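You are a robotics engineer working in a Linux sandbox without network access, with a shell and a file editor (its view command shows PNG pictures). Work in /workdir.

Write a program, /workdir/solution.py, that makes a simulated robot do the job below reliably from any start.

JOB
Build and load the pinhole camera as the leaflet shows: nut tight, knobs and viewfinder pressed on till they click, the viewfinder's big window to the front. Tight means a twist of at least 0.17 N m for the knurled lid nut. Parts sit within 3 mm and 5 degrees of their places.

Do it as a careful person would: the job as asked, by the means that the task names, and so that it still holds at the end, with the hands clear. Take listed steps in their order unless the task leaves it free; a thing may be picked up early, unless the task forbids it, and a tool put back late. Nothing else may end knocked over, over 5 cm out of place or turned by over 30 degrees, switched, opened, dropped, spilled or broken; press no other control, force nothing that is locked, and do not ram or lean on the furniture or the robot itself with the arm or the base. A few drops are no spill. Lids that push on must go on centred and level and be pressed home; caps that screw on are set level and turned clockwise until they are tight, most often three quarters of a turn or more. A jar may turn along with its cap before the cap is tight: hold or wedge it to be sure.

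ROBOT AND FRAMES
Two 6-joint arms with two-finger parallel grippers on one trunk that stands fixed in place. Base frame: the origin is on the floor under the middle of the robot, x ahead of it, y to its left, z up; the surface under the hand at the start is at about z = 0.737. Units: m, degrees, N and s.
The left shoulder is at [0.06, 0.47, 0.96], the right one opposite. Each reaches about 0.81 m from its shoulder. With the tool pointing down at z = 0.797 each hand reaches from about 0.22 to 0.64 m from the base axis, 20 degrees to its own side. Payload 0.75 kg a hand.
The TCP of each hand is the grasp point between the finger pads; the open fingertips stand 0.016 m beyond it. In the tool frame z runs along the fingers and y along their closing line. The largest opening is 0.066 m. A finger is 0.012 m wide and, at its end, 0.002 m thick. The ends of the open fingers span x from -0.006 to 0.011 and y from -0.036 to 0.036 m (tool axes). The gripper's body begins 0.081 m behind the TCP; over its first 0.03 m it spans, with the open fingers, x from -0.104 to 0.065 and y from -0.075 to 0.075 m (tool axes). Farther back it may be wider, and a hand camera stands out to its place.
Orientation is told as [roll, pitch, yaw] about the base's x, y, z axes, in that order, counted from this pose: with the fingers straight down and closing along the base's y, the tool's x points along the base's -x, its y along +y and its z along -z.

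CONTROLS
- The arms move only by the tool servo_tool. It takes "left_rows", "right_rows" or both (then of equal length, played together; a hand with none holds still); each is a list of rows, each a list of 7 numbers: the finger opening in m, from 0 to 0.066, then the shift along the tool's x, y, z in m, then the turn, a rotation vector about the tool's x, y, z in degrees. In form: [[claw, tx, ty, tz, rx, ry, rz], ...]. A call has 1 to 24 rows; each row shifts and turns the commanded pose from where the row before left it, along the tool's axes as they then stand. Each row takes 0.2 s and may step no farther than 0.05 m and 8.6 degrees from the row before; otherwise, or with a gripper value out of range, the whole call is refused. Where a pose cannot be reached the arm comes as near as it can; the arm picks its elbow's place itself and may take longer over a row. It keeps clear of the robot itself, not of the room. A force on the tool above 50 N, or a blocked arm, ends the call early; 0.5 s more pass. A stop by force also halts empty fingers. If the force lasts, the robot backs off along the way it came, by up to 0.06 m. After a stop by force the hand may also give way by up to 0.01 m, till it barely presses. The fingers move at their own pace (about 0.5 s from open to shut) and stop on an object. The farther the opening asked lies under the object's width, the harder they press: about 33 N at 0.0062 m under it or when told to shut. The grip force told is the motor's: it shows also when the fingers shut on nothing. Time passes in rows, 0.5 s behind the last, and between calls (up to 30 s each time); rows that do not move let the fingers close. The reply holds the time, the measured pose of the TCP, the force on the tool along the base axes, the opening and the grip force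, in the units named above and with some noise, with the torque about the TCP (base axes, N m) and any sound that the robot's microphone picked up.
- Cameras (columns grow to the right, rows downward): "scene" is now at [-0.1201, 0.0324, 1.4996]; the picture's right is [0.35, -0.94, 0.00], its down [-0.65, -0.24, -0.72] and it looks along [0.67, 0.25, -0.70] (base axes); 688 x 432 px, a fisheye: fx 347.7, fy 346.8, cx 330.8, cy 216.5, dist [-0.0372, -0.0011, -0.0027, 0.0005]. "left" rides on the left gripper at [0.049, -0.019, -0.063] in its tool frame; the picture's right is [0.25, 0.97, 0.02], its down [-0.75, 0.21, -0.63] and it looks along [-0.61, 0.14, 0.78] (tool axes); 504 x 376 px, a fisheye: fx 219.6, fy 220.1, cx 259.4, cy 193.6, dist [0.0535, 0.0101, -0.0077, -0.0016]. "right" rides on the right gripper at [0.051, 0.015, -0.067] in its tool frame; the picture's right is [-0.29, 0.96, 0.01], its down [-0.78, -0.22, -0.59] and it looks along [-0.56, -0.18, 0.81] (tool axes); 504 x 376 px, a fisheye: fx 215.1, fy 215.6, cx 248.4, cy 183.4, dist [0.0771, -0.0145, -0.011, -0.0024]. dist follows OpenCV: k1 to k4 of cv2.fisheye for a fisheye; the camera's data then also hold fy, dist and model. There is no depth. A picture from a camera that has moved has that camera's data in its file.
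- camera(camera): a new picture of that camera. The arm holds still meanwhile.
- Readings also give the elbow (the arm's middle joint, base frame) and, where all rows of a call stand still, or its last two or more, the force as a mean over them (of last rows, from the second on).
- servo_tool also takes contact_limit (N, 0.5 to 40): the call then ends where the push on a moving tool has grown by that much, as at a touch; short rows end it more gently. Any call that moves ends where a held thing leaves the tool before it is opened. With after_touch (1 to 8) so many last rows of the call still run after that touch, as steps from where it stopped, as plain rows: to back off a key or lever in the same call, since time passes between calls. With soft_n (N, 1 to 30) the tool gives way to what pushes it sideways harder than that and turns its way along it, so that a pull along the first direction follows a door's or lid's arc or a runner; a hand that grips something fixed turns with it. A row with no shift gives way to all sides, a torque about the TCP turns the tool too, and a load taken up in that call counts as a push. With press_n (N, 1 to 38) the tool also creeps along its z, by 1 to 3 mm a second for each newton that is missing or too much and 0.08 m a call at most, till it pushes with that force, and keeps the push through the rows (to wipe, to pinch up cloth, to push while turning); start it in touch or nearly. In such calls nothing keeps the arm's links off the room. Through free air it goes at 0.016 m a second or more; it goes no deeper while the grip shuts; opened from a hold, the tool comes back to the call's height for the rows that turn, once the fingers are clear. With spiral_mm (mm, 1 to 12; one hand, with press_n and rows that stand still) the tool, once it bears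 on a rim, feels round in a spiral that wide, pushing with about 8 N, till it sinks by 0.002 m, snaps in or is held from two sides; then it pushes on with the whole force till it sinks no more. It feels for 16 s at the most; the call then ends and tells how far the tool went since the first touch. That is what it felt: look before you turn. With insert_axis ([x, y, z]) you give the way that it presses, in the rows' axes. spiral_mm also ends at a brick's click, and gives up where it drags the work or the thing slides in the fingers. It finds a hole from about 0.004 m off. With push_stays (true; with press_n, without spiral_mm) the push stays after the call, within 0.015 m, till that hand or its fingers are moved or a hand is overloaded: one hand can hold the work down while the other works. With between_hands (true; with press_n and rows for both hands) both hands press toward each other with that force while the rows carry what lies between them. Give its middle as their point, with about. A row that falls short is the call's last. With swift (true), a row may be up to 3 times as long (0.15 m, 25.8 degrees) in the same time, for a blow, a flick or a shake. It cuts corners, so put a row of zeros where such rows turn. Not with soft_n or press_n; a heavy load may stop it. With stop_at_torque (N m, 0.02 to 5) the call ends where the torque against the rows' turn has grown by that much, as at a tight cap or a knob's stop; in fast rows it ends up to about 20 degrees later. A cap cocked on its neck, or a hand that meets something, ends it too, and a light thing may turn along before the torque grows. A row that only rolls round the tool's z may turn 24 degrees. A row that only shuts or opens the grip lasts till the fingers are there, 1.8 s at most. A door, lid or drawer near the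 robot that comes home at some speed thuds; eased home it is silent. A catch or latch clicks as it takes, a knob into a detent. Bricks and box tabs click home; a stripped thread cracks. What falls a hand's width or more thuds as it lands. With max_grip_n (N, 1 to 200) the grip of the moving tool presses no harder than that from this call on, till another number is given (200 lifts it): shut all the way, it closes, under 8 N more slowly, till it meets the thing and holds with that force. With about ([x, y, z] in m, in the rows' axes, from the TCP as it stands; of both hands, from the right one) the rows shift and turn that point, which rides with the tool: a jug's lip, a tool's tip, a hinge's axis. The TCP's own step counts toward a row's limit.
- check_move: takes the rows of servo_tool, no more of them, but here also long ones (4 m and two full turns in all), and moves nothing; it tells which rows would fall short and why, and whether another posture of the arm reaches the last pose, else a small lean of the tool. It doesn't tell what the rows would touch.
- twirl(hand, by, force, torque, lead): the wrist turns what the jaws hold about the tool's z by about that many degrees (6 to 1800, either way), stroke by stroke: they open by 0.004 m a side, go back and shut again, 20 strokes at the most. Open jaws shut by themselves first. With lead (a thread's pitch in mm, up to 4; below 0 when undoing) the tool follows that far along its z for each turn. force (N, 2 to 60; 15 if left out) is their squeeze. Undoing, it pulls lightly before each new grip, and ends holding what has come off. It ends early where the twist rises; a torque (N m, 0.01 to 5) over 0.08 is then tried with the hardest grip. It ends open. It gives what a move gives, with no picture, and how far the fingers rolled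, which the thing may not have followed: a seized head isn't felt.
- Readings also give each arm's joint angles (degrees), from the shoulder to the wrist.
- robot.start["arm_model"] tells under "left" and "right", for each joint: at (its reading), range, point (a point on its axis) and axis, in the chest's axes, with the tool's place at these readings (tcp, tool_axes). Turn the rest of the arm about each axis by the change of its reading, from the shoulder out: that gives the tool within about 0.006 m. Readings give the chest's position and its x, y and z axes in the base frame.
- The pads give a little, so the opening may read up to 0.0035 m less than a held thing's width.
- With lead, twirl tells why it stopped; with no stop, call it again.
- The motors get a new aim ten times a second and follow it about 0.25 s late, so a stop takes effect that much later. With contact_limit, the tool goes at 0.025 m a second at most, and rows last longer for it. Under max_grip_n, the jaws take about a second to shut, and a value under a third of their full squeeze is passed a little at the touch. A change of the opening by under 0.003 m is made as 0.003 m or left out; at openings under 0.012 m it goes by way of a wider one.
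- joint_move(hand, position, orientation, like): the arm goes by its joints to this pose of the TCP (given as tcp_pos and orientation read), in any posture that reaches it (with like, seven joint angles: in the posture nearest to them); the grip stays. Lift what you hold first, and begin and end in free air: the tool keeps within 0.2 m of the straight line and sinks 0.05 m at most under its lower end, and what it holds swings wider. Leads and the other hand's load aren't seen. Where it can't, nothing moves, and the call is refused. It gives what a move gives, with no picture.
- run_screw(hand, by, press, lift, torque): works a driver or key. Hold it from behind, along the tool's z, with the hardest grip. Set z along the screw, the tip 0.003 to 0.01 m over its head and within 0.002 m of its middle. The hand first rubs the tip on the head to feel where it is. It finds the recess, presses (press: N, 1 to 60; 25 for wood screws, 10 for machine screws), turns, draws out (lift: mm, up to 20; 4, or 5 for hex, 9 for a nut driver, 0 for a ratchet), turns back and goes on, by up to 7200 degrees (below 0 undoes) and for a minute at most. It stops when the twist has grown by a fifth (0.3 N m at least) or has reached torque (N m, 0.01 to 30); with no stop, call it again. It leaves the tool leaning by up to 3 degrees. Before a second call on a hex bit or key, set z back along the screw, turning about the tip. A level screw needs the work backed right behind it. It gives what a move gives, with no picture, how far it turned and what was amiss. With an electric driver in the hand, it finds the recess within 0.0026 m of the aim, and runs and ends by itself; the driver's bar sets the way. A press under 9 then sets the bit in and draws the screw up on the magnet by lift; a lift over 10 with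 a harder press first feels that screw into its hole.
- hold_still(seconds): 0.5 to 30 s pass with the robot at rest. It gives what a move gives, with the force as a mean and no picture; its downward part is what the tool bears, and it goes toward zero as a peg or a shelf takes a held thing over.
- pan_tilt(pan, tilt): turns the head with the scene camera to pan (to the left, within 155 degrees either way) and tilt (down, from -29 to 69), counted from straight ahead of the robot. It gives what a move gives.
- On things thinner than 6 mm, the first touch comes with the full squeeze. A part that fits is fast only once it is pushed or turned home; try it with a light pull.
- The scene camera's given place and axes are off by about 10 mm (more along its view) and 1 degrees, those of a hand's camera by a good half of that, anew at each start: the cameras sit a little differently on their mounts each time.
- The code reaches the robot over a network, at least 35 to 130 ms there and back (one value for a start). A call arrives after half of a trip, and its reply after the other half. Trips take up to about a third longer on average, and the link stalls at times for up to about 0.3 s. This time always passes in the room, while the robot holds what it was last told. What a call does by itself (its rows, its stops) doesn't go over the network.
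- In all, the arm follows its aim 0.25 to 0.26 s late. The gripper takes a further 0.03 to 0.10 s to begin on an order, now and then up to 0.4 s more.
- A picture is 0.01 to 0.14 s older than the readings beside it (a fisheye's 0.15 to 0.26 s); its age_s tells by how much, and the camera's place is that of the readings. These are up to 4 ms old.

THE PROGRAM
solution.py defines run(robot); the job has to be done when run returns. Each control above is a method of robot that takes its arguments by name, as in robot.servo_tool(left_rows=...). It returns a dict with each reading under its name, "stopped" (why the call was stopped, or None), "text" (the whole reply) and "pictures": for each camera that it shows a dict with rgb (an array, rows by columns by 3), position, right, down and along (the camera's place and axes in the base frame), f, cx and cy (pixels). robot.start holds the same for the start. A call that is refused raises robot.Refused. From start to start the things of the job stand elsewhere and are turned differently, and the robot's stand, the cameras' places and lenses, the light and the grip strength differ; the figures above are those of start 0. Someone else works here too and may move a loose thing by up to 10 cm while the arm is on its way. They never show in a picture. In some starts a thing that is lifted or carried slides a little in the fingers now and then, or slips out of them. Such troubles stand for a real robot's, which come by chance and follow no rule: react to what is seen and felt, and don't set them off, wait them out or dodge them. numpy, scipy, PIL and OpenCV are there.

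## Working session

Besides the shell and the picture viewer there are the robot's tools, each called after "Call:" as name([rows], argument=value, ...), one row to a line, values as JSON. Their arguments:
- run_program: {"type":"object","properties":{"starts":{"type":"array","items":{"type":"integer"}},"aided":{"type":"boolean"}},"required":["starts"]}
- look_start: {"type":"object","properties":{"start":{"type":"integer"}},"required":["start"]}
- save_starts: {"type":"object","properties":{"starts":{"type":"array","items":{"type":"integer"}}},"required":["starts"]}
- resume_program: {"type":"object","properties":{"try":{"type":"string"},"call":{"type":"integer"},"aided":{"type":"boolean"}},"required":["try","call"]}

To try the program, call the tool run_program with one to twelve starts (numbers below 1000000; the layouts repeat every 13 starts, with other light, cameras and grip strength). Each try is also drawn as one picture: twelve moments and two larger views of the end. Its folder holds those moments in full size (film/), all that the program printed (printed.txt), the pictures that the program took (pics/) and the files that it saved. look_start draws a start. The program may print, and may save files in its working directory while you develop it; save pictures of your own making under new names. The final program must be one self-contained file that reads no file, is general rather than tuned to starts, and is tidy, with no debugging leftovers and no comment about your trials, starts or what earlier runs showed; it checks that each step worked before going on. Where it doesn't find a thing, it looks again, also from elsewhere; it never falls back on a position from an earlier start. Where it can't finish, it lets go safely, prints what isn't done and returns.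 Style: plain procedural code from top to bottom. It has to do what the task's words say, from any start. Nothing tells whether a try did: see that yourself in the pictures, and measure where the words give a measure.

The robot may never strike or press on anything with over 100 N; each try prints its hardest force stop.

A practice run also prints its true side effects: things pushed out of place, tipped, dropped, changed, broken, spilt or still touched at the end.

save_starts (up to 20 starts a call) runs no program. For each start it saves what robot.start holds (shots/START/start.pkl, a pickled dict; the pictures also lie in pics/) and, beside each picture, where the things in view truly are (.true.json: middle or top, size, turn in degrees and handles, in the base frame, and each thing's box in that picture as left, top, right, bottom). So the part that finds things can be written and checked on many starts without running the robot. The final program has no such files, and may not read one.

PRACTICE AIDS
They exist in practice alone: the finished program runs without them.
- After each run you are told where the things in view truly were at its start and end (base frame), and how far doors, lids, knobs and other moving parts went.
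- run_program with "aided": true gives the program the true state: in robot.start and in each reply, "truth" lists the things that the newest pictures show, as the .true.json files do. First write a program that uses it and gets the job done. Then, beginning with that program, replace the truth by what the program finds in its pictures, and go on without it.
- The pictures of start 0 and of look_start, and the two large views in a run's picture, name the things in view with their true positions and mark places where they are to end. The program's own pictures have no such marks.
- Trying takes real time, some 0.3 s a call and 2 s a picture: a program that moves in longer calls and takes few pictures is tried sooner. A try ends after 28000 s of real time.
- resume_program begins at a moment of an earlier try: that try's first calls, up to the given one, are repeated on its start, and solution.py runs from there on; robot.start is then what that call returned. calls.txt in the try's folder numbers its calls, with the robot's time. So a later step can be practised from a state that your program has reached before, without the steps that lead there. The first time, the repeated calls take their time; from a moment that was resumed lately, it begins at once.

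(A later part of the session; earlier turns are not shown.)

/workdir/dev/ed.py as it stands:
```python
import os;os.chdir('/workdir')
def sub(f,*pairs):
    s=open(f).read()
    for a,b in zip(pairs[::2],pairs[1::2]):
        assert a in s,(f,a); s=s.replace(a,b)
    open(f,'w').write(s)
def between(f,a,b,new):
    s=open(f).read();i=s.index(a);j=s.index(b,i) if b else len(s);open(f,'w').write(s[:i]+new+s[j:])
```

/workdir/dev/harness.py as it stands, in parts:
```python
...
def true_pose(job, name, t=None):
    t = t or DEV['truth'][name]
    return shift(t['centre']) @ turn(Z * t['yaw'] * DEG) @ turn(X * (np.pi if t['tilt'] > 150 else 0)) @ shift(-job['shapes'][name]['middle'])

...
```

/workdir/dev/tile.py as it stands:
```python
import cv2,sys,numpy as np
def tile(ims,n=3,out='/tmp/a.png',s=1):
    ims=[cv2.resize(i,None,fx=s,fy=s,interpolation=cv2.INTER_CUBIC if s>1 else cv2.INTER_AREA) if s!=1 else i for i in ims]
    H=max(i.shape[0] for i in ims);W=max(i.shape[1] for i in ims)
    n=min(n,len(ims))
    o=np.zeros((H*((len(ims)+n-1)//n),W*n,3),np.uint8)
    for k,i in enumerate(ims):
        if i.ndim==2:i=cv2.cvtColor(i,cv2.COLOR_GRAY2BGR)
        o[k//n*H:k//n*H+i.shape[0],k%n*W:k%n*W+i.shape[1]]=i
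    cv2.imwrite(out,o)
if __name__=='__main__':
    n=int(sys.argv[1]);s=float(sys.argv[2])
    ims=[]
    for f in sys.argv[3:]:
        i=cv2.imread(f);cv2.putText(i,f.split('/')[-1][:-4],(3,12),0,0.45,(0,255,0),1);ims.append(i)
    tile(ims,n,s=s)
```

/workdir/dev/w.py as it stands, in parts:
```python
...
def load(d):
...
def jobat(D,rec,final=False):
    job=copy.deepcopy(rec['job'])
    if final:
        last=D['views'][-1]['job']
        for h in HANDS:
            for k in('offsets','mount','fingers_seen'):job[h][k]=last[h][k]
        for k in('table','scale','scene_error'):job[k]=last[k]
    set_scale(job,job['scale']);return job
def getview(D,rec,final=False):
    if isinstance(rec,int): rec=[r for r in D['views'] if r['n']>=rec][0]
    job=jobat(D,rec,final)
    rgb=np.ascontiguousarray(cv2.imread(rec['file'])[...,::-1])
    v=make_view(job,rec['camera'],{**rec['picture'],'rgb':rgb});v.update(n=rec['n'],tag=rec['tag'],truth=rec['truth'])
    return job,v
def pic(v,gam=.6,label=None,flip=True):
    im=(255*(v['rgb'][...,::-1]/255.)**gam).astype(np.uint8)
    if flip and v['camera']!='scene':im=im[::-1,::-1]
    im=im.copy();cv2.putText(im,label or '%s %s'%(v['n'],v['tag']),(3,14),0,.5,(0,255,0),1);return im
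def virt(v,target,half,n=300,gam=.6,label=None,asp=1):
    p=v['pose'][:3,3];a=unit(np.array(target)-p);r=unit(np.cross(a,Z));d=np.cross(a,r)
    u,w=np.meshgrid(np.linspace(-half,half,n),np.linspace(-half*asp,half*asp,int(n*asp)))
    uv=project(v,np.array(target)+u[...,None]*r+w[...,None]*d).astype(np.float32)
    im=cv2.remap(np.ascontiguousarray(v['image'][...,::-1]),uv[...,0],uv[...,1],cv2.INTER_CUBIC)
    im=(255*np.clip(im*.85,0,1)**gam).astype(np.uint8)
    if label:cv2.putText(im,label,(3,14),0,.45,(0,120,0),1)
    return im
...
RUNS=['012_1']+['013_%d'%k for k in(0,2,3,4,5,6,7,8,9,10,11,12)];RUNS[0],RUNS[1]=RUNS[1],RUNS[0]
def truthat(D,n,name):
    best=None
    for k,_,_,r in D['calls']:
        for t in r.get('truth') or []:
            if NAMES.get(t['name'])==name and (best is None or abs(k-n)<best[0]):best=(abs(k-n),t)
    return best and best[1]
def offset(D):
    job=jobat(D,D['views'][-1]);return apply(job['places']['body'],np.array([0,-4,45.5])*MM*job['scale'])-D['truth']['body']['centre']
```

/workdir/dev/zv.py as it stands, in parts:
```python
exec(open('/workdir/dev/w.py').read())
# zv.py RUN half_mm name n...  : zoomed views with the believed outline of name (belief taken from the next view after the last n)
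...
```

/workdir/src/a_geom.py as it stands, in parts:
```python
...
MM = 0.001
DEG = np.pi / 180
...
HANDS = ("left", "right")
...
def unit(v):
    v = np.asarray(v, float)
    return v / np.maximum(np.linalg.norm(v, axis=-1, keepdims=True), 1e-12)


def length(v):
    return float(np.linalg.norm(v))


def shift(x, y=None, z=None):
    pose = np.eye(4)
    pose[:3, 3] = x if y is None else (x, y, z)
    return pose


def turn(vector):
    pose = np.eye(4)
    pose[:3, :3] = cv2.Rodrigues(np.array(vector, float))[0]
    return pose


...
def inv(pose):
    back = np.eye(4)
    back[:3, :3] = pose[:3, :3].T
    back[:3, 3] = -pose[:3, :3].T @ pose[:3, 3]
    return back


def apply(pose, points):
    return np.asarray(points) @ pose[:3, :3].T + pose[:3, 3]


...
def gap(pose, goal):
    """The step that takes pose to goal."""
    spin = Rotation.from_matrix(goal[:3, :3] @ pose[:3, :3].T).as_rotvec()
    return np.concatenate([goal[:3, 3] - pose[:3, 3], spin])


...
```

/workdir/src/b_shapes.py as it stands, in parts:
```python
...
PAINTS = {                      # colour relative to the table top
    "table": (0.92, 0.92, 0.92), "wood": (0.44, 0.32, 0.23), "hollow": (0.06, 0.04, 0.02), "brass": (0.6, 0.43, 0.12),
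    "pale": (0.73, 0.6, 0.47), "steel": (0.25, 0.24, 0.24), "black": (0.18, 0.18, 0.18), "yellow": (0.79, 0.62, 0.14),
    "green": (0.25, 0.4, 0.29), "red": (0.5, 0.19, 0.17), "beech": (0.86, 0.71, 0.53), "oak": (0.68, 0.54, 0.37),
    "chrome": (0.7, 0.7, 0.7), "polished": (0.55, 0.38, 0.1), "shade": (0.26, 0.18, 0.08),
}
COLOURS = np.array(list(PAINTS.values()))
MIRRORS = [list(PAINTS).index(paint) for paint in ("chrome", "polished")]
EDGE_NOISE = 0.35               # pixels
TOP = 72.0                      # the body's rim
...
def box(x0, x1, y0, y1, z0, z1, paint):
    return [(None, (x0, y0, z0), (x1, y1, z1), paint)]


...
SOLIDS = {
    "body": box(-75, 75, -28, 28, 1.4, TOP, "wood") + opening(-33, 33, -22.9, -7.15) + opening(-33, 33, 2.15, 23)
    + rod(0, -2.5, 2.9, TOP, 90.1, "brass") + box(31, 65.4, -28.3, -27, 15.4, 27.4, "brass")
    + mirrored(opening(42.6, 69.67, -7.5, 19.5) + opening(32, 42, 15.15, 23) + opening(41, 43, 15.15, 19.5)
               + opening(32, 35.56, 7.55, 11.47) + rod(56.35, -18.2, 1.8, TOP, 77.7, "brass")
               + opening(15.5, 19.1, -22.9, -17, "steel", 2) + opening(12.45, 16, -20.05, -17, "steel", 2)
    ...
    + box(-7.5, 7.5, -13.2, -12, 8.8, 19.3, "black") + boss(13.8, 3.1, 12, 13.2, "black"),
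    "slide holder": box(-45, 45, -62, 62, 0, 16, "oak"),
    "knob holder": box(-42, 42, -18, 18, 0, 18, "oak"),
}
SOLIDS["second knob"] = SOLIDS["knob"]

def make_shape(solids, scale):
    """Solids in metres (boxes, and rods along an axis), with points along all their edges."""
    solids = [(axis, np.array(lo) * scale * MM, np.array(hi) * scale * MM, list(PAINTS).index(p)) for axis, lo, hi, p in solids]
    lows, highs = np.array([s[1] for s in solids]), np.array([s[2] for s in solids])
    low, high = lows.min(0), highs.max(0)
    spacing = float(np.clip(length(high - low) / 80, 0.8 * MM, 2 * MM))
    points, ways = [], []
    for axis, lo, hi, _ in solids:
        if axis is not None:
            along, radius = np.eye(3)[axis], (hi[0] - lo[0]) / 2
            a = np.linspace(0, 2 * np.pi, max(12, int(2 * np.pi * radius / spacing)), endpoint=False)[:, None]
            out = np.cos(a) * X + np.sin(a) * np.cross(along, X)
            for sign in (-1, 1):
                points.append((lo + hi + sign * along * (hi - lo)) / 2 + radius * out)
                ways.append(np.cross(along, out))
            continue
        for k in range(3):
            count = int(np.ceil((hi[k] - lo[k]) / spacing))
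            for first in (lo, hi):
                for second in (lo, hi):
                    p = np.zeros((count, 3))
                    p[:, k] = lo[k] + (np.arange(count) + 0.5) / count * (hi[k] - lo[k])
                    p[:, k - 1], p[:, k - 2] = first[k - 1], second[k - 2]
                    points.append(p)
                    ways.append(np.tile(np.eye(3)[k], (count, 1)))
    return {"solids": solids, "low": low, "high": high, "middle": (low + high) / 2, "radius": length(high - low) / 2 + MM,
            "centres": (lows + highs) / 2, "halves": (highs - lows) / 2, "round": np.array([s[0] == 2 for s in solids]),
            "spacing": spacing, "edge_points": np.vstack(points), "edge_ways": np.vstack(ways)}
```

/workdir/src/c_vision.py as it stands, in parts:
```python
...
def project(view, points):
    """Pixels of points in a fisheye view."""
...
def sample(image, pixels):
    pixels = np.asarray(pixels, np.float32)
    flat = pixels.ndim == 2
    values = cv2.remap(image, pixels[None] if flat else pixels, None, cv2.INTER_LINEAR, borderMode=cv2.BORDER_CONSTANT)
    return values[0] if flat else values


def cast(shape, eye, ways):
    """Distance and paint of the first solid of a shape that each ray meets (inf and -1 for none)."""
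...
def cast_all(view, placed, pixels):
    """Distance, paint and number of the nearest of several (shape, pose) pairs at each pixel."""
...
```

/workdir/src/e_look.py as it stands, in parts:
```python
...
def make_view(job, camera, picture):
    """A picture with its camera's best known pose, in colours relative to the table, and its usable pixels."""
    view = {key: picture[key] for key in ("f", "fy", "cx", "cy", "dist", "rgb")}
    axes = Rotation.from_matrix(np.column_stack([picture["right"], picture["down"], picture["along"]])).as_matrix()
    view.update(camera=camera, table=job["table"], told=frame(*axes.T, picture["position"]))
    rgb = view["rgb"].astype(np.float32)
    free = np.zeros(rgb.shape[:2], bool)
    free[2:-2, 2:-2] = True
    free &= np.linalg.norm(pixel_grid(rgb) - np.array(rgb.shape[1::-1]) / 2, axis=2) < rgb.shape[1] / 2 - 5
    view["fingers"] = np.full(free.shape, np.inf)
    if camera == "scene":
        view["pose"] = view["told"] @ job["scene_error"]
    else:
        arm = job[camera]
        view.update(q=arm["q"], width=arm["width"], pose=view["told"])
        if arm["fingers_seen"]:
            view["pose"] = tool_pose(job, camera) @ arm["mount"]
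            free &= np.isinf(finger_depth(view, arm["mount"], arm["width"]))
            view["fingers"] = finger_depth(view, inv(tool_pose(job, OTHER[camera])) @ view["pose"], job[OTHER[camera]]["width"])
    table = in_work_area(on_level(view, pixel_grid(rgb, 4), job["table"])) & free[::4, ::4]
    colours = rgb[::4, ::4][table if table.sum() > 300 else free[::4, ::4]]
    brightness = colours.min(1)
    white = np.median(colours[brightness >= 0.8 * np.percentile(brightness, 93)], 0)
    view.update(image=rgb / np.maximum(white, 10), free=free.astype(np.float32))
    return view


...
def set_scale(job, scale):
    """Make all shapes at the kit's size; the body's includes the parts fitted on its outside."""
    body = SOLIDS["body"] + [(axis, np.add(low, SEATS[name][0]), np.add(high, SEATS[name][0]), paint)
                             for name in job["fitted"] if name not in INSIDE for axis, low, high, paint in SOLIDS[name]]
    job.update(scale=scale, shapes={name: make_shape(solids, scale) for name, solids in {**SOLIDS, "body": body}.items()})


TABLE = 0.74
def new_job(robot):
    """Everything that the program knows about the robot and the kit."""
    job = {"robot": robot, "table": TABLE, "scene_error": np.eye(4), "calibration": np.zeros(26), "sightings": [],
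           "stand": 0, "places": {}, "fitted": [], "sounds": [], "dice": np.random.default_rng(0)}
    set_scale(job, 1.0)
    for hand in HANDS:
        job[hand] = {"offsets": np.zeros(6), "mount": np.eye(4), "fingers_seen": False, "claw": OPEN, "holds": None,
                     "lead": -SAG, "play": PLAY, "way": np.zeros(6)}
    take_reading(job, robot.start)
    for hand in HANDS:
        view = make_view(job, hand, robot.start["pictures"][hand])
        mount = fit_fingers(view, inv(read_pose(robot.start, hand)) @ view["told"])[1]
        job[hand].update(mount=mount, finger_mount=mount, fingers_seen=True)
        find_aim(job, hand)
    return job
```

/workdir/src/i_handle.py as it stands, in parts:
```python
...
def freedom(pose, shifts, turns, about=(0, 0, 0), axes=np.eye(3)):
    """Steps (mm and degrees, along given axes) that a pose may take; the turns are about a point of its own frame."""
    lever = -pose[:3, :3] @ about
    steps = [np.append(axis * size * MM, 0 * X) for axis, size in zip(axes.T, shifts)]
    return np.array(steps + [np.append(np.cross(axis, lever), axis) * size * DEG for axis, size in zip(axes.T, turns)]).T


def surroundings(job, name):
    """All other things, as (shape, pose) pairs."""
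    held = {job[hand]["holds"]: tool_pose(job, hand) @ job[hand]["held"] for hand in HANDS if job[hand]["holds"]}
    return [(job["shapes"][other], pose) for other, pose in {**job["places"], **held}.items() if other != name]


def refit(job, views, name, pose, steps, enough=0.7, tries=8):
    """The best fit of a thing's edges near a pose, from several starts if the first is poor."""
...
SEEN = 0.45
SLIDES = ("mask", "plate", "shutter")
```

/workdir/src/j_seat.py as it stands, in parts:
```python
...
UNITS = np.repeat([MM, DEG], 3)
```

View /tmp/a.png

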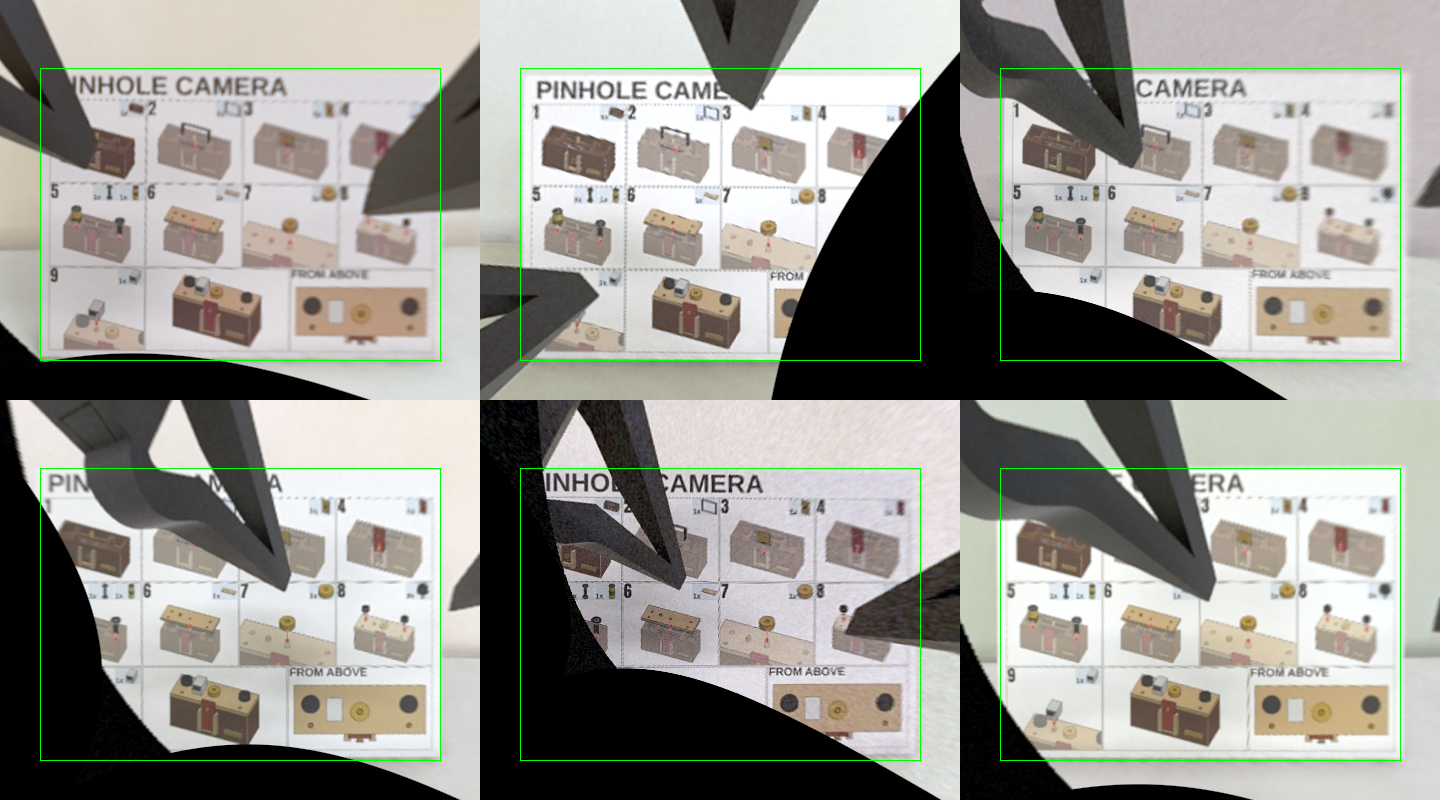

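```bash
cd /workdir && cat > src/g_find.py <<'E'
# ---------------------------------------------------------------- recognising things in pictures

UPRIGHT, UPSIDE_DOWN = np.eye(4), turn(X * np.pi)
ON_FRONT, ON_BACK, ON_LEFT, ON_RIGHT = (turn(axis * np.pi / 2) for axis in (X, -X, Y, -Y))
RESTS = {       # how each thing may lie on the table, the likeliest way first
    "body": [UPRIGHT], "slide holder": [UPRIGHT], "knob holder": [UPRIGHT], "lid": [UPRIGHT],
    "film": [UPRIGHT, ON_FRONT], "spool": [UPRIGHT, ON_FRONT], "nut": [UPRIGHT, ON_FRONT],
    "knob": [UPSIDE_DOWN, ON_FRONT], "second knob": [UPSIDE_DOWN, ON_FRONT],
    "finder": [UPRIGHT, ON_LEFT, ON_RIGHT, UPSIDE_DOWN, ON_FRONT, ON_BACK],
    "mask": [ON_BACK], "plate": [ON_BACK], "shutter": [ON_BACK, turn(X * 84.5 * DEG)],
}
ROUND = ("film", "spool", "nut", "knob", "second knob")
SLIDES = ("mask", "plate", "shutter")
KNOBS = ("knob", "second knob")
NESTS = {       # what each holder may hold, and where (mm)
    "slide holder": (SLIDES, [(0, -45, 4), (0, 0, 4), (0, 45, 4)]), "knob holder": (KNOBS, [(-22, 0, 4), (22, 0, 4)]),
}
LEAFLET_INK = [(-0.17, 0.685, 0.29, 0.025, 0.45), (-0.34, 0.065, 0.1, 0.035, 0.3), (-0.06, 0.12, 0.11, 0.07, 0.6), (0.3, 0.12, 0.165, 0.06, 0.5)]
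LEAFLET_INK += [(-0.355 + 0.24 * (k % 4), 0.515 - 0.215 * (k // 4), 0.09, 0.055, ink)   # middle and half size in widths, darkness
                for k, ink in enumerate((0.7, 0.4, 0.4, 0.4, 0.4, 0.4, 0.25, 0.3))]
LEAFLET_LEAN = turn(-X * 30 * DEG)


def find_leaflet(job, views):
    """Place the leaflet, which the arms must keep off, by the pattern of its pictures."""
    u, v = np.mgrid[-0.48:0.49:0.04, 0.015:0.72:0.04].reshape(2, -1)
    ink = sum(dark * np.clip(0.5 + np.minimum(a - np.abs(u - x), b - np.abs(v - y)) / 0.04, 0, 1) for x, y, a, b, dark in LEAFLET_INK)
    board = apply(LEAFLET_LEAN, np.column_stack([u, 0 * u, v]))
    darkness = []
    for view in views:
        light = cv2.GaussianBlur(view["image"].min(2), (0, 0), 2.5) + 0.05
        darkness.append(1 - light / cv2.blur(ndimage.maximum_filter(light, 35), (35, 35)))

    def likeness(guesses):
        x, y, yaw, width = guesses.T[..., None]
        flat = x + 1j * y + np.exp(1j * yaw) * width * (board[:, 0] + 1j * board[:, 1])
        points = np.stack([flat.real, flat.imag, job["table"] + width * board[:, 2]], -1)
        total = 0
        for view, dark in zip(views, darkness):
            pixels = project(view, points)
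            seen = np.minimum(sample(dark, pixels), 0.6) - ink.mean()
            total += np.sum(sample(view["free"], pixels) * seen * (ink - ink.mean()), 1) * (0.3 if view["camera"] == "scene" else 1)
        return total

    spread = np.array([0.015, 0.015, 5 * DEG, 0.015])
    guesses = job["dice"].uniform((0.6, -0.3, -130 * DEG, 0.37), (0.95, 0.3, -50 * DEG, 0.47), (8000, 4))
    if "leaflet" in job["places"]:
        guesses = job["leaflet"] + job["dice"].normal(size=(800, 4)) * spread
    for shrink in (1, 0.6, 0.35, 0.2, 0.1):
        best = guesses[np.argsort(-likeness(guesses))[:int(40 * shrink)]]
        guesses = np.repeat(best, 25, 0) + job["dice"].normal(size=(25 * len(best), 4)) * spread * shrink
    job["leaflet"] = x, y, yaw, _ = best[0]
    job["places"]["leaflet"] = shift(x, y, job["table"]) @ turn(Z * yaw) @ LEAFLET_LEAN
    set_scale(job, job["scale"])


def tones(colours):
    """Brightness and two colour ratios, as logarithms."""
    logs = np.log(np.maximum(colours, 0) + 0.06)
    return np.stack([logs.mean(-1), logs[..., 0] - logs[..., 1], logs[..., 1] - logs[..., 2]], -1)


def standing_out(view):
    """How surely each pixel is something other than the bare table, from 0 to 1."""
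    if "stands_out" not in view:
        tone = tones(cv2.GaussianBlur(view["image"], (0, 0), 1.0))
        bare = (view["free"] > 0) & (np.abs(tone) < (0.7, 0.08, 0.08)).all(2)
        for _ in range(3):
            sums = cv2.GaussianBlur(np.dstack([tone * bare[..., None], bare]).astype(np.float32), (0, 0), 16)
            ground = sums[..., :3] / (sums[..., 3:] + 1e-4)
            differs = np.linalg.norm((tone - ground) / (0.2, 0.08, 0.08), axis=2)
            bare &= tone[..., 0] > ground[..., 0] - 0.08
        view["stands_out"] = np.clip(1.25 * (differs - 0.6), 0, 1).astype(np.float32)
    return view["stands_out"]


def patch_gains(job, view, name, point, cell, count):
    """For a square of a view round a point: its rays, and per paint how much better it explains them than what is known."""
    eye = view["pose"][:3, 3]
    across = unit(np.cross(point - eye, view["pose"][:3, 1]))
    steps = np.arange(-count, count + 1)[:, None] * cell
    points = point + steps * across + steps[:, None] * unit(np.cross(point - eye, across))
    pixels = project(view, points)
    alike = np.exp(-0.5 * np.sum(((tones(sample(view["image"], pixels)) - tones(COLOURS)[:, None, None]) / TONE_SPREADS[:, None, None]) ** 2, -1))
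    thing = sample(standing_out(view), pixels)
    gains = thing * (0.1 + alike) - (1 - thing) * np.where(np.arange(len(COLOURS)) == MIRRORS[0], 0.3, 1)[:, None, None]
    depth, paint, _ = (a.reshape(thing.shape) for a in cast_all(view, surroundings(job, name), pixels.reshape(-1, 2)))
    gains = np.where(np.isfinite(depth), alike - np.take_along_axis(alike, paint[None], 0) - 0.2, gains)
    in_sight = sample(view["free"], pixels) * (depth > length(point - eye) - 0.01)
    return unit(points - eye), (gains * in_sight * cell ** 2).astype(np.float32)


def colour_fit(job, views, name, pose):
    """The area (m2) of the pictures that a thing at a pose explains by its colours, less the area that speaks against it."""
    shape, total = job["shapes"][name], 0.0
    for view in views:
        ways, gains = patch_gains(job, view, name, apply(pose, shape["middle"]), shape["radius"] / 45, 45)
        paint = cast(shape, apply(inv(pose), view["pose"][:3, 3]), ways.reshape(-1, 3) @ pose[:3, :3])[1].reshape(1, 91, 91)
        total += float(np.sum(np.take_along_axis(gains, paint, 0) * (paint >= 0)))
    return total


def colour_matches(job, view, name, rest, spot, spread):
    """For each heading, the place near a spot where a thing that rests one way best explains a view, as (area, pose), best first."""
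    shape, eye = job["shapes"][name], view["pose"][:3, 3]
    rest = rest @ shift(-shape["middle"])
    point = np.append(spot[:2], job["table"] - apply(rest, shape["edge_points"])[:, 2].min() + shape["low"][2])
    spare = int(spread / shape["radius"] * 18) + 1
    ways, gains = patch_gains(job, view, name, point, shape["radius"] / 18, 18 + spare)
    matches = []
    for yaw in range(0, 360, 360 if name in ROUND and abs(rest[2, 2]) > 0.9 else 12):
        pose = shift(point) @ turn(Z * yaw * DEG) @ rest
        paint = cast(shape, apply(inv(pose), eye), ways[spare:-spare, spare:-spare].reshape(-1, 3) @ pose[:3, :3])[1].reshape(37, 37)
        areas = sum(cv2.matchTemplate(gains[k], (paint == k).astype(np.float32), cv2.TM_CCORR) for k in {0, *paint[paint >= 0]})
        row, column = np.unravel_index(areas.argmax(), areas.shape)
        way = ways[row + 18, column + 18]
        matches.append((float(areas.max()), shift(eye + way * (point[2] - eye[2]) / way[2] - point) @ pose))
    return sorted(matches, key=lambda match: -match[0])


def half_turned(job, name, pose):
    middle = apply(pose, job["shapes"][name]["centres"][0] * (name != "mask"))
    return shift(middle) @ turn(Z * np.pi) @ shift(-middle) @ pose


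def recognise(job, view, names, spot, spread):
    """Which of some things lies near a spot in a view, and at what pose. None if no one's outline is there."""
    matches = []
    for name in names:
        for rank, rest in enumerate(RESTS[name]):
            area, pose = colour_matches(job, view, name, rest, spot, spread)[0]
            matches.append((area * (0.75 if rank else 1), name, rest, pose))
    matches.sort(key=lambda match: -match[0])
    best = (0.0, None)
    for area, name, rest, pose in matches[:6]:
        if area < max(0.7 * matches[0][0], 60 * MM ** 2):
            break
        closer = colour_matches(job, view, name, rest, apply(pose, job["shapes"][name]["middle"]), 8 * MM)
        for _, pose in closer[:12 if name == "finder" else 2]:
            for start in (pose, half_turned(job, name, pose)):
                found = refit(job, [view], name, start, freedom(start, (3, 3, 1), (0.5, 0.5, 6), job["shapes"][name]["middle"]), 0.6, 2)
                if found["share"] > SEEN and area * found["share"] > best[0]:
                    best = (area * found["share"], (name, found["pose"]))
    return best[1]
E
cat > /tmp/e.py <<'E'
exec(open('/workdir/dev/ed.py').read())
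sub('src/b_shapes.py','''"shade": (0.26, 0.18, 0.08),
''','''"shade": (0.26, 0.18, 0.08), "print": (0.6, 0.55, 0.5),
''','''("chrome", "polished")]
''','''("chrome", "polished", "print")]       # what shows in these is not known
TONE_SPREADS = np.array([(1.0, 0.3, 0.4) if paint == "print" else (0.6, 0.12 + 0.2 * (r - g) / r, 0.12 + 0.3 * (g - b) / g)
                         for paint, (r, g, b) in PAINTS.items()])
''')
sub('src/e_look.py','''    job.update(scale=scale, shapes={name: make_shape(solids, scale) for name, solids in {**SOLIDS, "body": body}.items()})
''','''    job.update(scale=scale, shapes={name: make_shape(solids, scale) for name, solids in {**SOLIDS, "body": body}.items()})
    job["shapes"]["leaflet"] = make_shape(box(-510, 510, -10, 30, -10, 735, "print"), job["leaflet"][3])
''','''"scene_error": np.eye(4), ''','''"leaflet": (0.8, 0, 0, 0.42), ''','''    if camera == "scene":
        view["pose"] = view["told"] @ job["scene_error"]
    else:
        arm = job[camera]
        view.update(q=arm["q"], width=arm["width"], pose=view["told"])
''','''    if camera in HANDS:
        arm = job[camera]
        view.update(q=arm["q"], width=arm["width"])
''','told=frame','pose=frame','''@ view["told"])[1]''','''@ view["pose"])[1]''')
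sub('src/i_handle.py','''SLIDES = ("mask", "plate", "shutter")
''','')
sub('dev/w.py',",'scene_error'","","    set_scale(job,job['scale']);return job","    job.setdefault('leaflet',(.8,0,0,.42));job.setdefault('dice',np.random.default_rng(0));job.setdefault('fitted',[]);job.setdefault('sounds',[])\n    set_scale(job,job['scale']);return job")
E
python3 /tmp/e.py; cat > /tmp/t.py <<'E'
exec(open('/workdir/dev/w.py').read())
ims=[]
G=pickle.load(open('/workdir/dev/G.pkl','rb'))
for run in RUNS:
    D=load(run);t=D['truth']['leaflet'];w,d,h=t['size']
    T=shift(t['centre'])@turn(Z*t['yaw']*DEG)@shift(0,-d/2,-h/2)
    job,v=getview(D,[r for r in D['views'] if r['camera']=='scene'][0]);job['places']={};t0=time.time()
    find_leaflet(job,[v]);tr=np.array([T[0,3],T[1,3],t['yaw']*DEG,w]);U=(MM,MM,DEG,MM);e1=(job['leaflet']-tr)/U;t1=time.time()
    vs=[getview(D,r,True) for r in D['views'] if r['tag']=='sweep'];job['table']=vs[0][0]['table'];t2=time.time()
    find_leaflet(job,[v]+[x[1] for x in vs]);g=G[run]
    print(run,e1.round(),((job['leaflet']-tr)/U).round(),'%.1f %.1f'%(t1-t0,time.time()-t2),[(apply(inv(g[H]),g[n][:3,3])/MM/vs[0][0]['scale']).round().tolist() for H in NESTS for n in NESTS[H][0] if H in g and n in g])
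    if len(ims)<12: ims+=[pic(vs[1][1]),(255*standing_out(vs[1][1])[::-1,::-1]).astype(np.uint8)]
tile(ims,4,s=.75)
E
python3 /tmp/t.py
```

```text
013_0 [ 0. -7. -1. -6.] [-1. -4. -1. -4.] 0.6 0.3 []
012_1 [ 30. -26.   0.   1.] [17.  3. -9. -7.] 0.3 0.3 []
013_2 [51. 24.  1.  5.] [-1. -7. -0. -3.] 0.3 0.3 []
013_3 [10. 17. -1.  4.] [10.  3. -0. -6.] 0.4 0.3 []
013_4 [62. 14. -1. 12.] [13.  5. -0.  2.] 0.3 0.3 []
013_5 [-17.  21.  -1.  -8.] [-1.  8. -2.  0.] 0.5 0.3 []
013_6 [22.  3.  1.  9.] [-3.  8.  1. 15.] 0.3 0.2 []
013_7 [ 29. -10.   1.   8.] [18.  7. -1. -0.] 0.3 0.3 []
013_8 [-5. -8. -1. -6.] [ 0.  3. -1. -3.] 0.5 0.4 []
013_9 [31. -4.  1. -1.] [12.  4.  1. -4.] 0.3 0.3 []
013_10 [10. -1. -2.  0.] [ 8. -6. -1. -3.] 0.5 0.3 []
013_11 [-26.  17.  -1. -16.] [ 2.  6. -0. -9.] 0.3 0.3 []
013_12 [60. 12. -0. 18.] [ 6.  6.  3. -3.] 0.3 0.3 []
```

View /tmp/a.png

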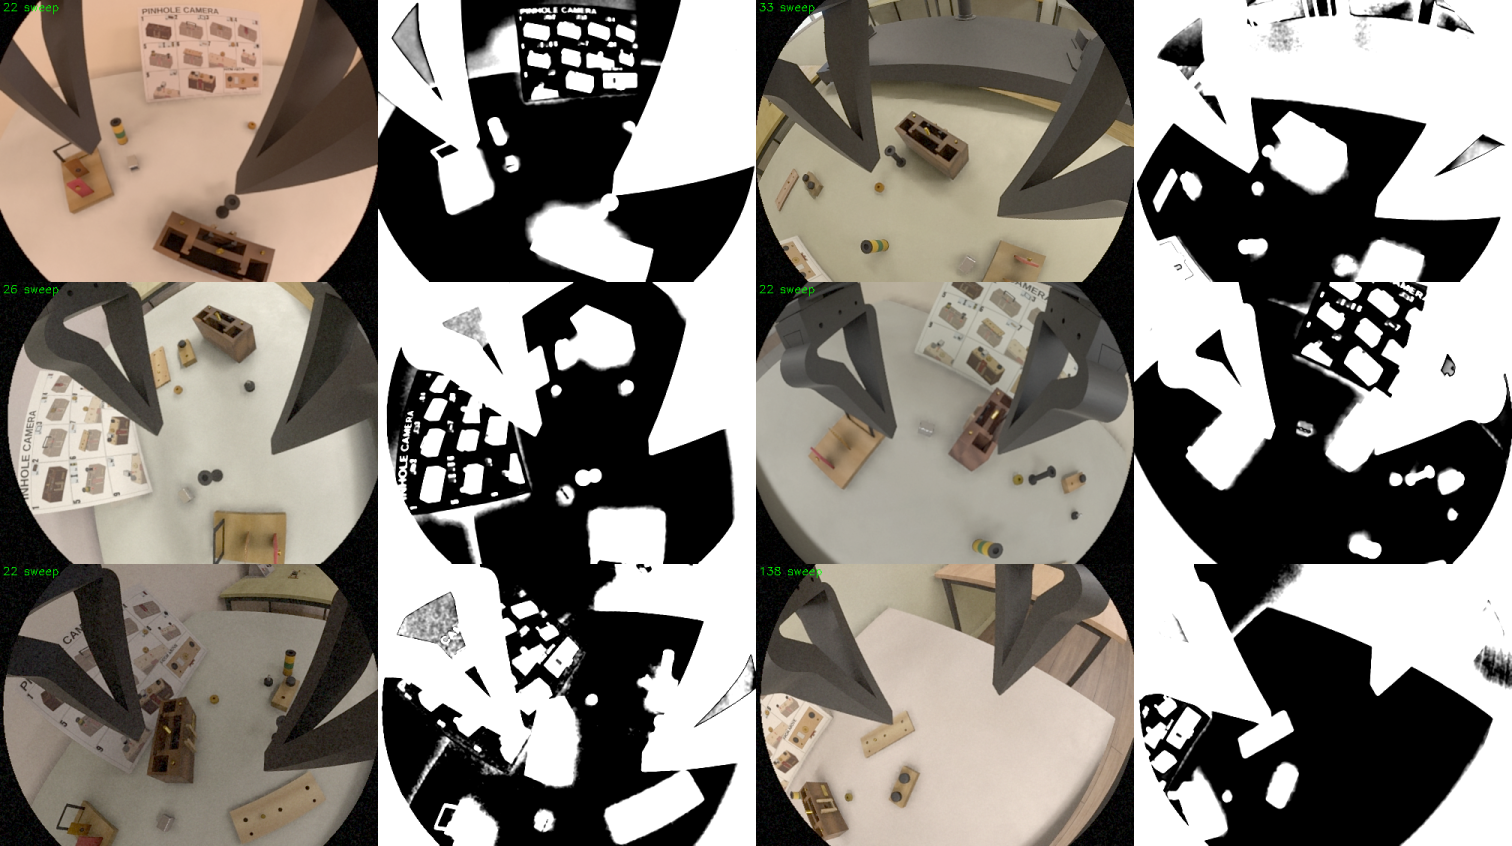

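```bash
cd /workdir && cat dev/gt.py | cut -c1-220; cat > /tmp/t.py <<'E'
exec(open('/workdir/dev/w.py').read())
for run in RUNS[:6]:
    D=load(run);job=jobat(D,D['views'][-1]);g={n:true_pose(job,n,t) for n,t in D['truth'].items() if n in SOLIDS}
    print(run,[((apply(inv(g[H]),g[n][:3,3])/MM/job['scale']).round(1)).tolist() for H in NESTS for n in NESTS[H][0] if H in g and n in g],np.array(D['truth']['slide holder']['size'])/job['scale']/MM,np.array(D['truth']['knob holder']['size'])/job['scale']/MM)
E
python3 /tmp/t.py
```

```text
exec(open('/workdir/dev/w.py').read());exec(open('/workdir/dev/parts.py').read())
for k,(b,p) in B.items():SOLIDS[k]=b(p)
SOLIDS['second knob']=SOLIDS['knob']
G={};rng=np.random.default_rng(0)
F=np.diag([.01,.01,.001,.003,.003,.1])
for r in RUNS:
    D=load(r);off=offset(D);V=[getview(D,rec,True)[1] for rec in D['views'] if rec['tag'] in SOLIDS and rec['tag']!='body'];job=jobat(D,D['views'][-1]);P={};out=r
    for n in SOLIDS:
        T=true_pose(job,n,D["truth"][n]);T=shift(off*(1,1,0))@T;T[2,3]+=job['table']-D['truth']['body']['foot_top_z'][0];P[n]=T
    P['body']=job['places']['body']
    G[r]=(P,job['scale'])
    for n in SOLIDS:
        if n=='body':continue
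        tags={'slide holder':('plate',),'knob holder':('knob','second knob')}.get(n,(n,));vs=[v for v in V if v['tag'] in tags]
        oth=[(job['shapes'][m],P[m]) for m in P if m!=n];best=None
        for k in range(12):
            f=fit_edges(vs,job['shapes'][n],moved(P[n],np.r_[rng.normal(0,.004,2)*(k>0),0,0,0,0]),F if n not in('plate','mask','shutter') else np.diag([.01,.01,.001,.02,.02,.1]),oth,(12,6,3,2))
            if best is None or f['share']>best['share']:best=f
            if f['share']>.62:break
        e=gap(P[n],best['pose']);P[n]=best['pose'];out+=' %s %d(%d)'%(n[:2]+n[-1],best['share']*100,length(e[:3])/MM)
    print(out)
pickle.dump(G,open('/tmp/G.pkl','wb'))
013_0 [[0.6, 43.8, 3.3], [-0.4, 1.3, 3.3], [-0.2, -44.7, 4.1], [114.6, 72.7, -9.7], [-86.8, -46.7, -9.7]] [ 90.44 124.36  16.02] [83.85 35.8  17.9 ]
012_1 [[0.6, 44.5, 4.0], [0.2, -2.0, 4.0], [-0.3, -44.0, 4.0], [-22.4, 0.1, 4.0], [22.4, -0.1, 4.0]] [ 90.14 124.2   16.03] [84.13 36.06 18.03]
013_2 [[-0.8, 43.3, 4.3], [0.0, -1.9, 4.3], [-0.1, -44.6, 4.1], [-174.3, -104.5, 28.7], [22.4, -0.1, 4.4]] [ 89.5  123.41  16.02] [83.85 35.8  17.9 ]
013_3 [[-0.7, 43.8, 3.8], [-0.1, -1.0, 3.8], [0.5, -44.3, 3.8], [-25.2, -82.9, 28.0], [22.5, -0.2, 3.9]] [ 90.43 124.22  15.9 ] [84.47 35.77 17.89]
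013_4 [[0.2, 43.8, 4.2], [0.4, 0.9, 4.2], [-0.5, -42.1, 4.0], [15.7, 50.5, 27.7], [21.7, -0.0, 4.4]] [ 90.14 123.95  15.96] [84.51 35.68 17.84]
013_5 [[0.6, 44.6, 4.0], [0.4, 1.4, 4.0], [0.2, -44.2, 4.0], [-22.3, 0.5, 3.3], [21.7, 0.9, 3.3]] [ 90.07 124.24  15.53] [83.86 36.24 17.6 ]
```

```bash
cd /workdir && sed -i 's/\[(0, -45, 4), (0, 0, 4), (0, 45, 4)\]/[(0, -44, 4), (0, 0, 4), (0, 44, 4)]/; s/\[(-22, 0, 4), (22, 0, 4)\]/[(-22.3, 0, 4), (22.3, 0, 4)]/' src/g_find.py && cat > dev/t_rec.py <<'E'
exec(open('/workdir/dev/w.py').read())
G=pickle.load(open('/workdir/dev/G.pkl','rb'));rng=np.random.default_rng(0)
good=bad=0;t0=time.time()
for run in RUNS[int(sys.argv[1])::2]:
    D=load(run);P,s=G[run];t=D['truth']['leaflet'];w,d,h=t['size']
    L=shift(t['centre'])@turn(Z*t['yaw']*DEG)@shift(0,-d/2,-h/2)@LEAFLET_LEAN
    for rec in D['views']:
        n={'plate':'slide holder'}.get(rec['tag'],rec['tag'])
        if n not in RESTS or n in SLIDES or n=='body' or (n in KNOBS and P[n][2,2]>0): continue
        job,v=getview(D,rec,True);job['places']={'body':P['body'],'leaflet':L};job['leaflet']=(0,0,0,w);set_scale(job,s)
        c=apply(P[n],job['shapes'][n]['middle'])
        if sample(v['free'],project(v,c[None]))[0]<1: continue
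        r=recognise(job,v,[k for k in RESTS if k not in('body','second knob')],c+rng.normal(0,.005,3),.025)
        e=None if r is None else gap(P[n],r[1])/UNITS
        ok=r is not None and r[0]==n.replace('second ','') and length(e[:3])<8 and (length(e[3:5])<5 or n in KNOBS) and (n in ROUND or abs(e[5])<8 or ('holder' in n and abs(e[5])>172))
        good+=ok;bad+=not ok
        if not ok: print(run,rec['n'],n,r and r[0],None if e is None else e.round(),'d %.0f'%(length(c-v['pose'][:3,3])/MM))
print(good,bad,(time.time()-t0)/(good+bad))
E
export OMP_NUM_THREADS=1 OPENBLAS_NUM_THREADS=1; python3 dev/t_rec.py 0 & python3 dev/t_rec.py 1; wait
```

```text
012_1 77 finder None None d 135
012_1 80 finder knob holder [25. 52.  1.  1.  1. 98.] d 134
012_1 84 finder finder [ -0.  -1.  -2.   2.   2. 180.] d 120
012_1 181 spool None None d 132
012_1 225 knob holder knob holder [  15.   -5.    3.   -0.    1. -180.] d 144
012_1 229 knob holder None None d 145
012_1 237 nut finder [   4.   -4.   -4.   -1.   -1. -159.] d 131
013_3 46 finder None None d 132
013_3 52 finder None None d 130
013_3 121 nut None None d 129
013_5 62 finder None None d 134
013_5 64 finder finder [ 3.  4. -5.  2. -6. -1.] d 125
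013_5 67 finder finder [ 15.   3.  -0.   4.  -0. 174.] d 128
013_5 152 nut finder [  6.  -4.  -1.  -2.   1. -60.] d 129
013_7 56 finder None None d 134
013_7 59 finder None None d 128
013_7 61 finder None None d 128
013_9 40 slide holder slide holder [  -2.    5.    4.    2.   -6. -179.] d 163
013_9 45 slide holder slide holder [9. 5. 7. 2. 0. 0.] d 160
013_9 55 finder finder [  1.   0.  -2.   0.   1. 180.] d 105
013_11 43 slide holder slide holder [  4.   1.   1.   3.   6. 179.] d 165
013_11 62 finder finder [ -16.    2.   14. -125.   24. -126.] d 127
013_11 65 finder None None d 132
013_11 153 knob None None d 129
013_11 156 knob None None d 127
013_11 158 knob None None d 130
013_11 169 knob holder None None d 144
106 27 1.0590269224984306
013_0 154 nut knob [-25. -22.  31. 129. 124.   2.] d 125
013_0 156 nut knob [ -25.  -22.   31. -123.  129.   -2.] d 125
013_0 158 nut knob [-25. -22.  31. 130. 123.   2.] d 126
013_0 176 knob holder knob holder [ -1.  -0. -19. 180.   1.  -1.] d 145
013_0 178 knob holder knob holder [   1.    0.  -18.    2. -180.    1.] d 149
013_0 181 knob holder knob holder [  -0.    2.  -16.   -0. -180.   -4.] d 152
013_2 68 finder finder [  3.  -2.  14. 115.  48. 130.] d 108
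013_2 70 finder knob holder [-49.  50.  10.  -1.   1. -24.] d 146
013_2 73 finder finder [ 9.  5. -5.  0.  1. -3.] d 178
013_4 59 finder finder [19.  7.  4.  1. -1. -1.] d 127
013_4 163 knob knob holder [ -53.  -16.  -20.  -67. -166.   -3.] d 137
013_4 166 knob None None d 127
013_4 169 knob None None d 128
013_6 36 slide holder slide holder [ 5. -3.  8. -0. -1. -0.] d 163
013_6 39 slide holder None None d 175
013_6 50 lid lid [   3.    3.   -2.    0.   -0. -180.] d 171
013_6 57 finder finder [  -7.    7.   11.    2.   -0. -178.] d 133
013_6 59 finder finder [ -4.   1.   1.   1.  -2. 178.] d 125
013_6 62 finder finder [12. 15.  4. -1.  1. 84.] d 146
013_6 128 nut finder [ 3.  1. -4.  1.  0. 97.] d 130
013_6 150 knob holder knob holder [   4.   -3.    6.    2.   -1. -179.] d 150
013_8 35 spool None None d 136
013_8 49 slide holder slide holder [ 8.  1.  5.  5.  0. -0.] d 158
013_8 65 nut None None d 120
013_8 68 finder finder [  -1.    0.    2.   -2.    2. -179.] d 131
013_8 70 finder finder [   0.   -4.   25. -156.   89.    6.] d 137
013_8 73 finder finder [  4.   1.  -4.  -0.   0. -91.] d 125
013_10 55 finder None None d 134
013_10 57 finder finder [   2.    2.   -2.   -1.    1. -177.] d 131
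013_10 60 finder finder [  -7.   17.   16.  -60.  107. -126.] d 137
013_10 152 nut finder [  5.  -2.  17. 158. -81.   1.] d 126
013_12 52 finder None None d 125
013_12 58 finder finder [  20.    6.    3.    1.   -2. -179.] d 146
129 33 1.1884755543720575
```

```bash
cd /workdir && cat > /tmp/t.py <<'E'
exec(open('/workdir/dev/w.py').read())
ims=[]
for run in RUNS:
    D=load(run)
    for rec in [r for r in D['views'] if r['tag']=='finder']:
        job,v=getview(D,rec,True);t=truthat(D,rec['n'],'finder')
        ims.append(virt(v,t['centre']+offset(D),.03,150,.8,'%s %d'%(run[4:],rec['n'])))
for run,n,name in [('012_1',181,'spool'),('012_1',229,'knob holder'),('012_1',237,'nut'),('013_3',121,'nut'),('013_5',152,'nut'),('013_11',153,'knob'),('013_4',166,'knob'),('013_8',35,'spool'),('013_8',65,'nut'),('013_6',39,'slide holder'),('013_0',154,'nut')]:
    D=load(run);job,v=getview(D,n,True);t=D['truth'][name]
    ims.append(virt(v,t['centre']+offset(D),job['shapes'][name]['radius']*1.6,150,.8,'%s %d'%(run[4:],n)))
tile(ims,10)
E
python3 /tmp/t.py
```

```text
(no output)
```

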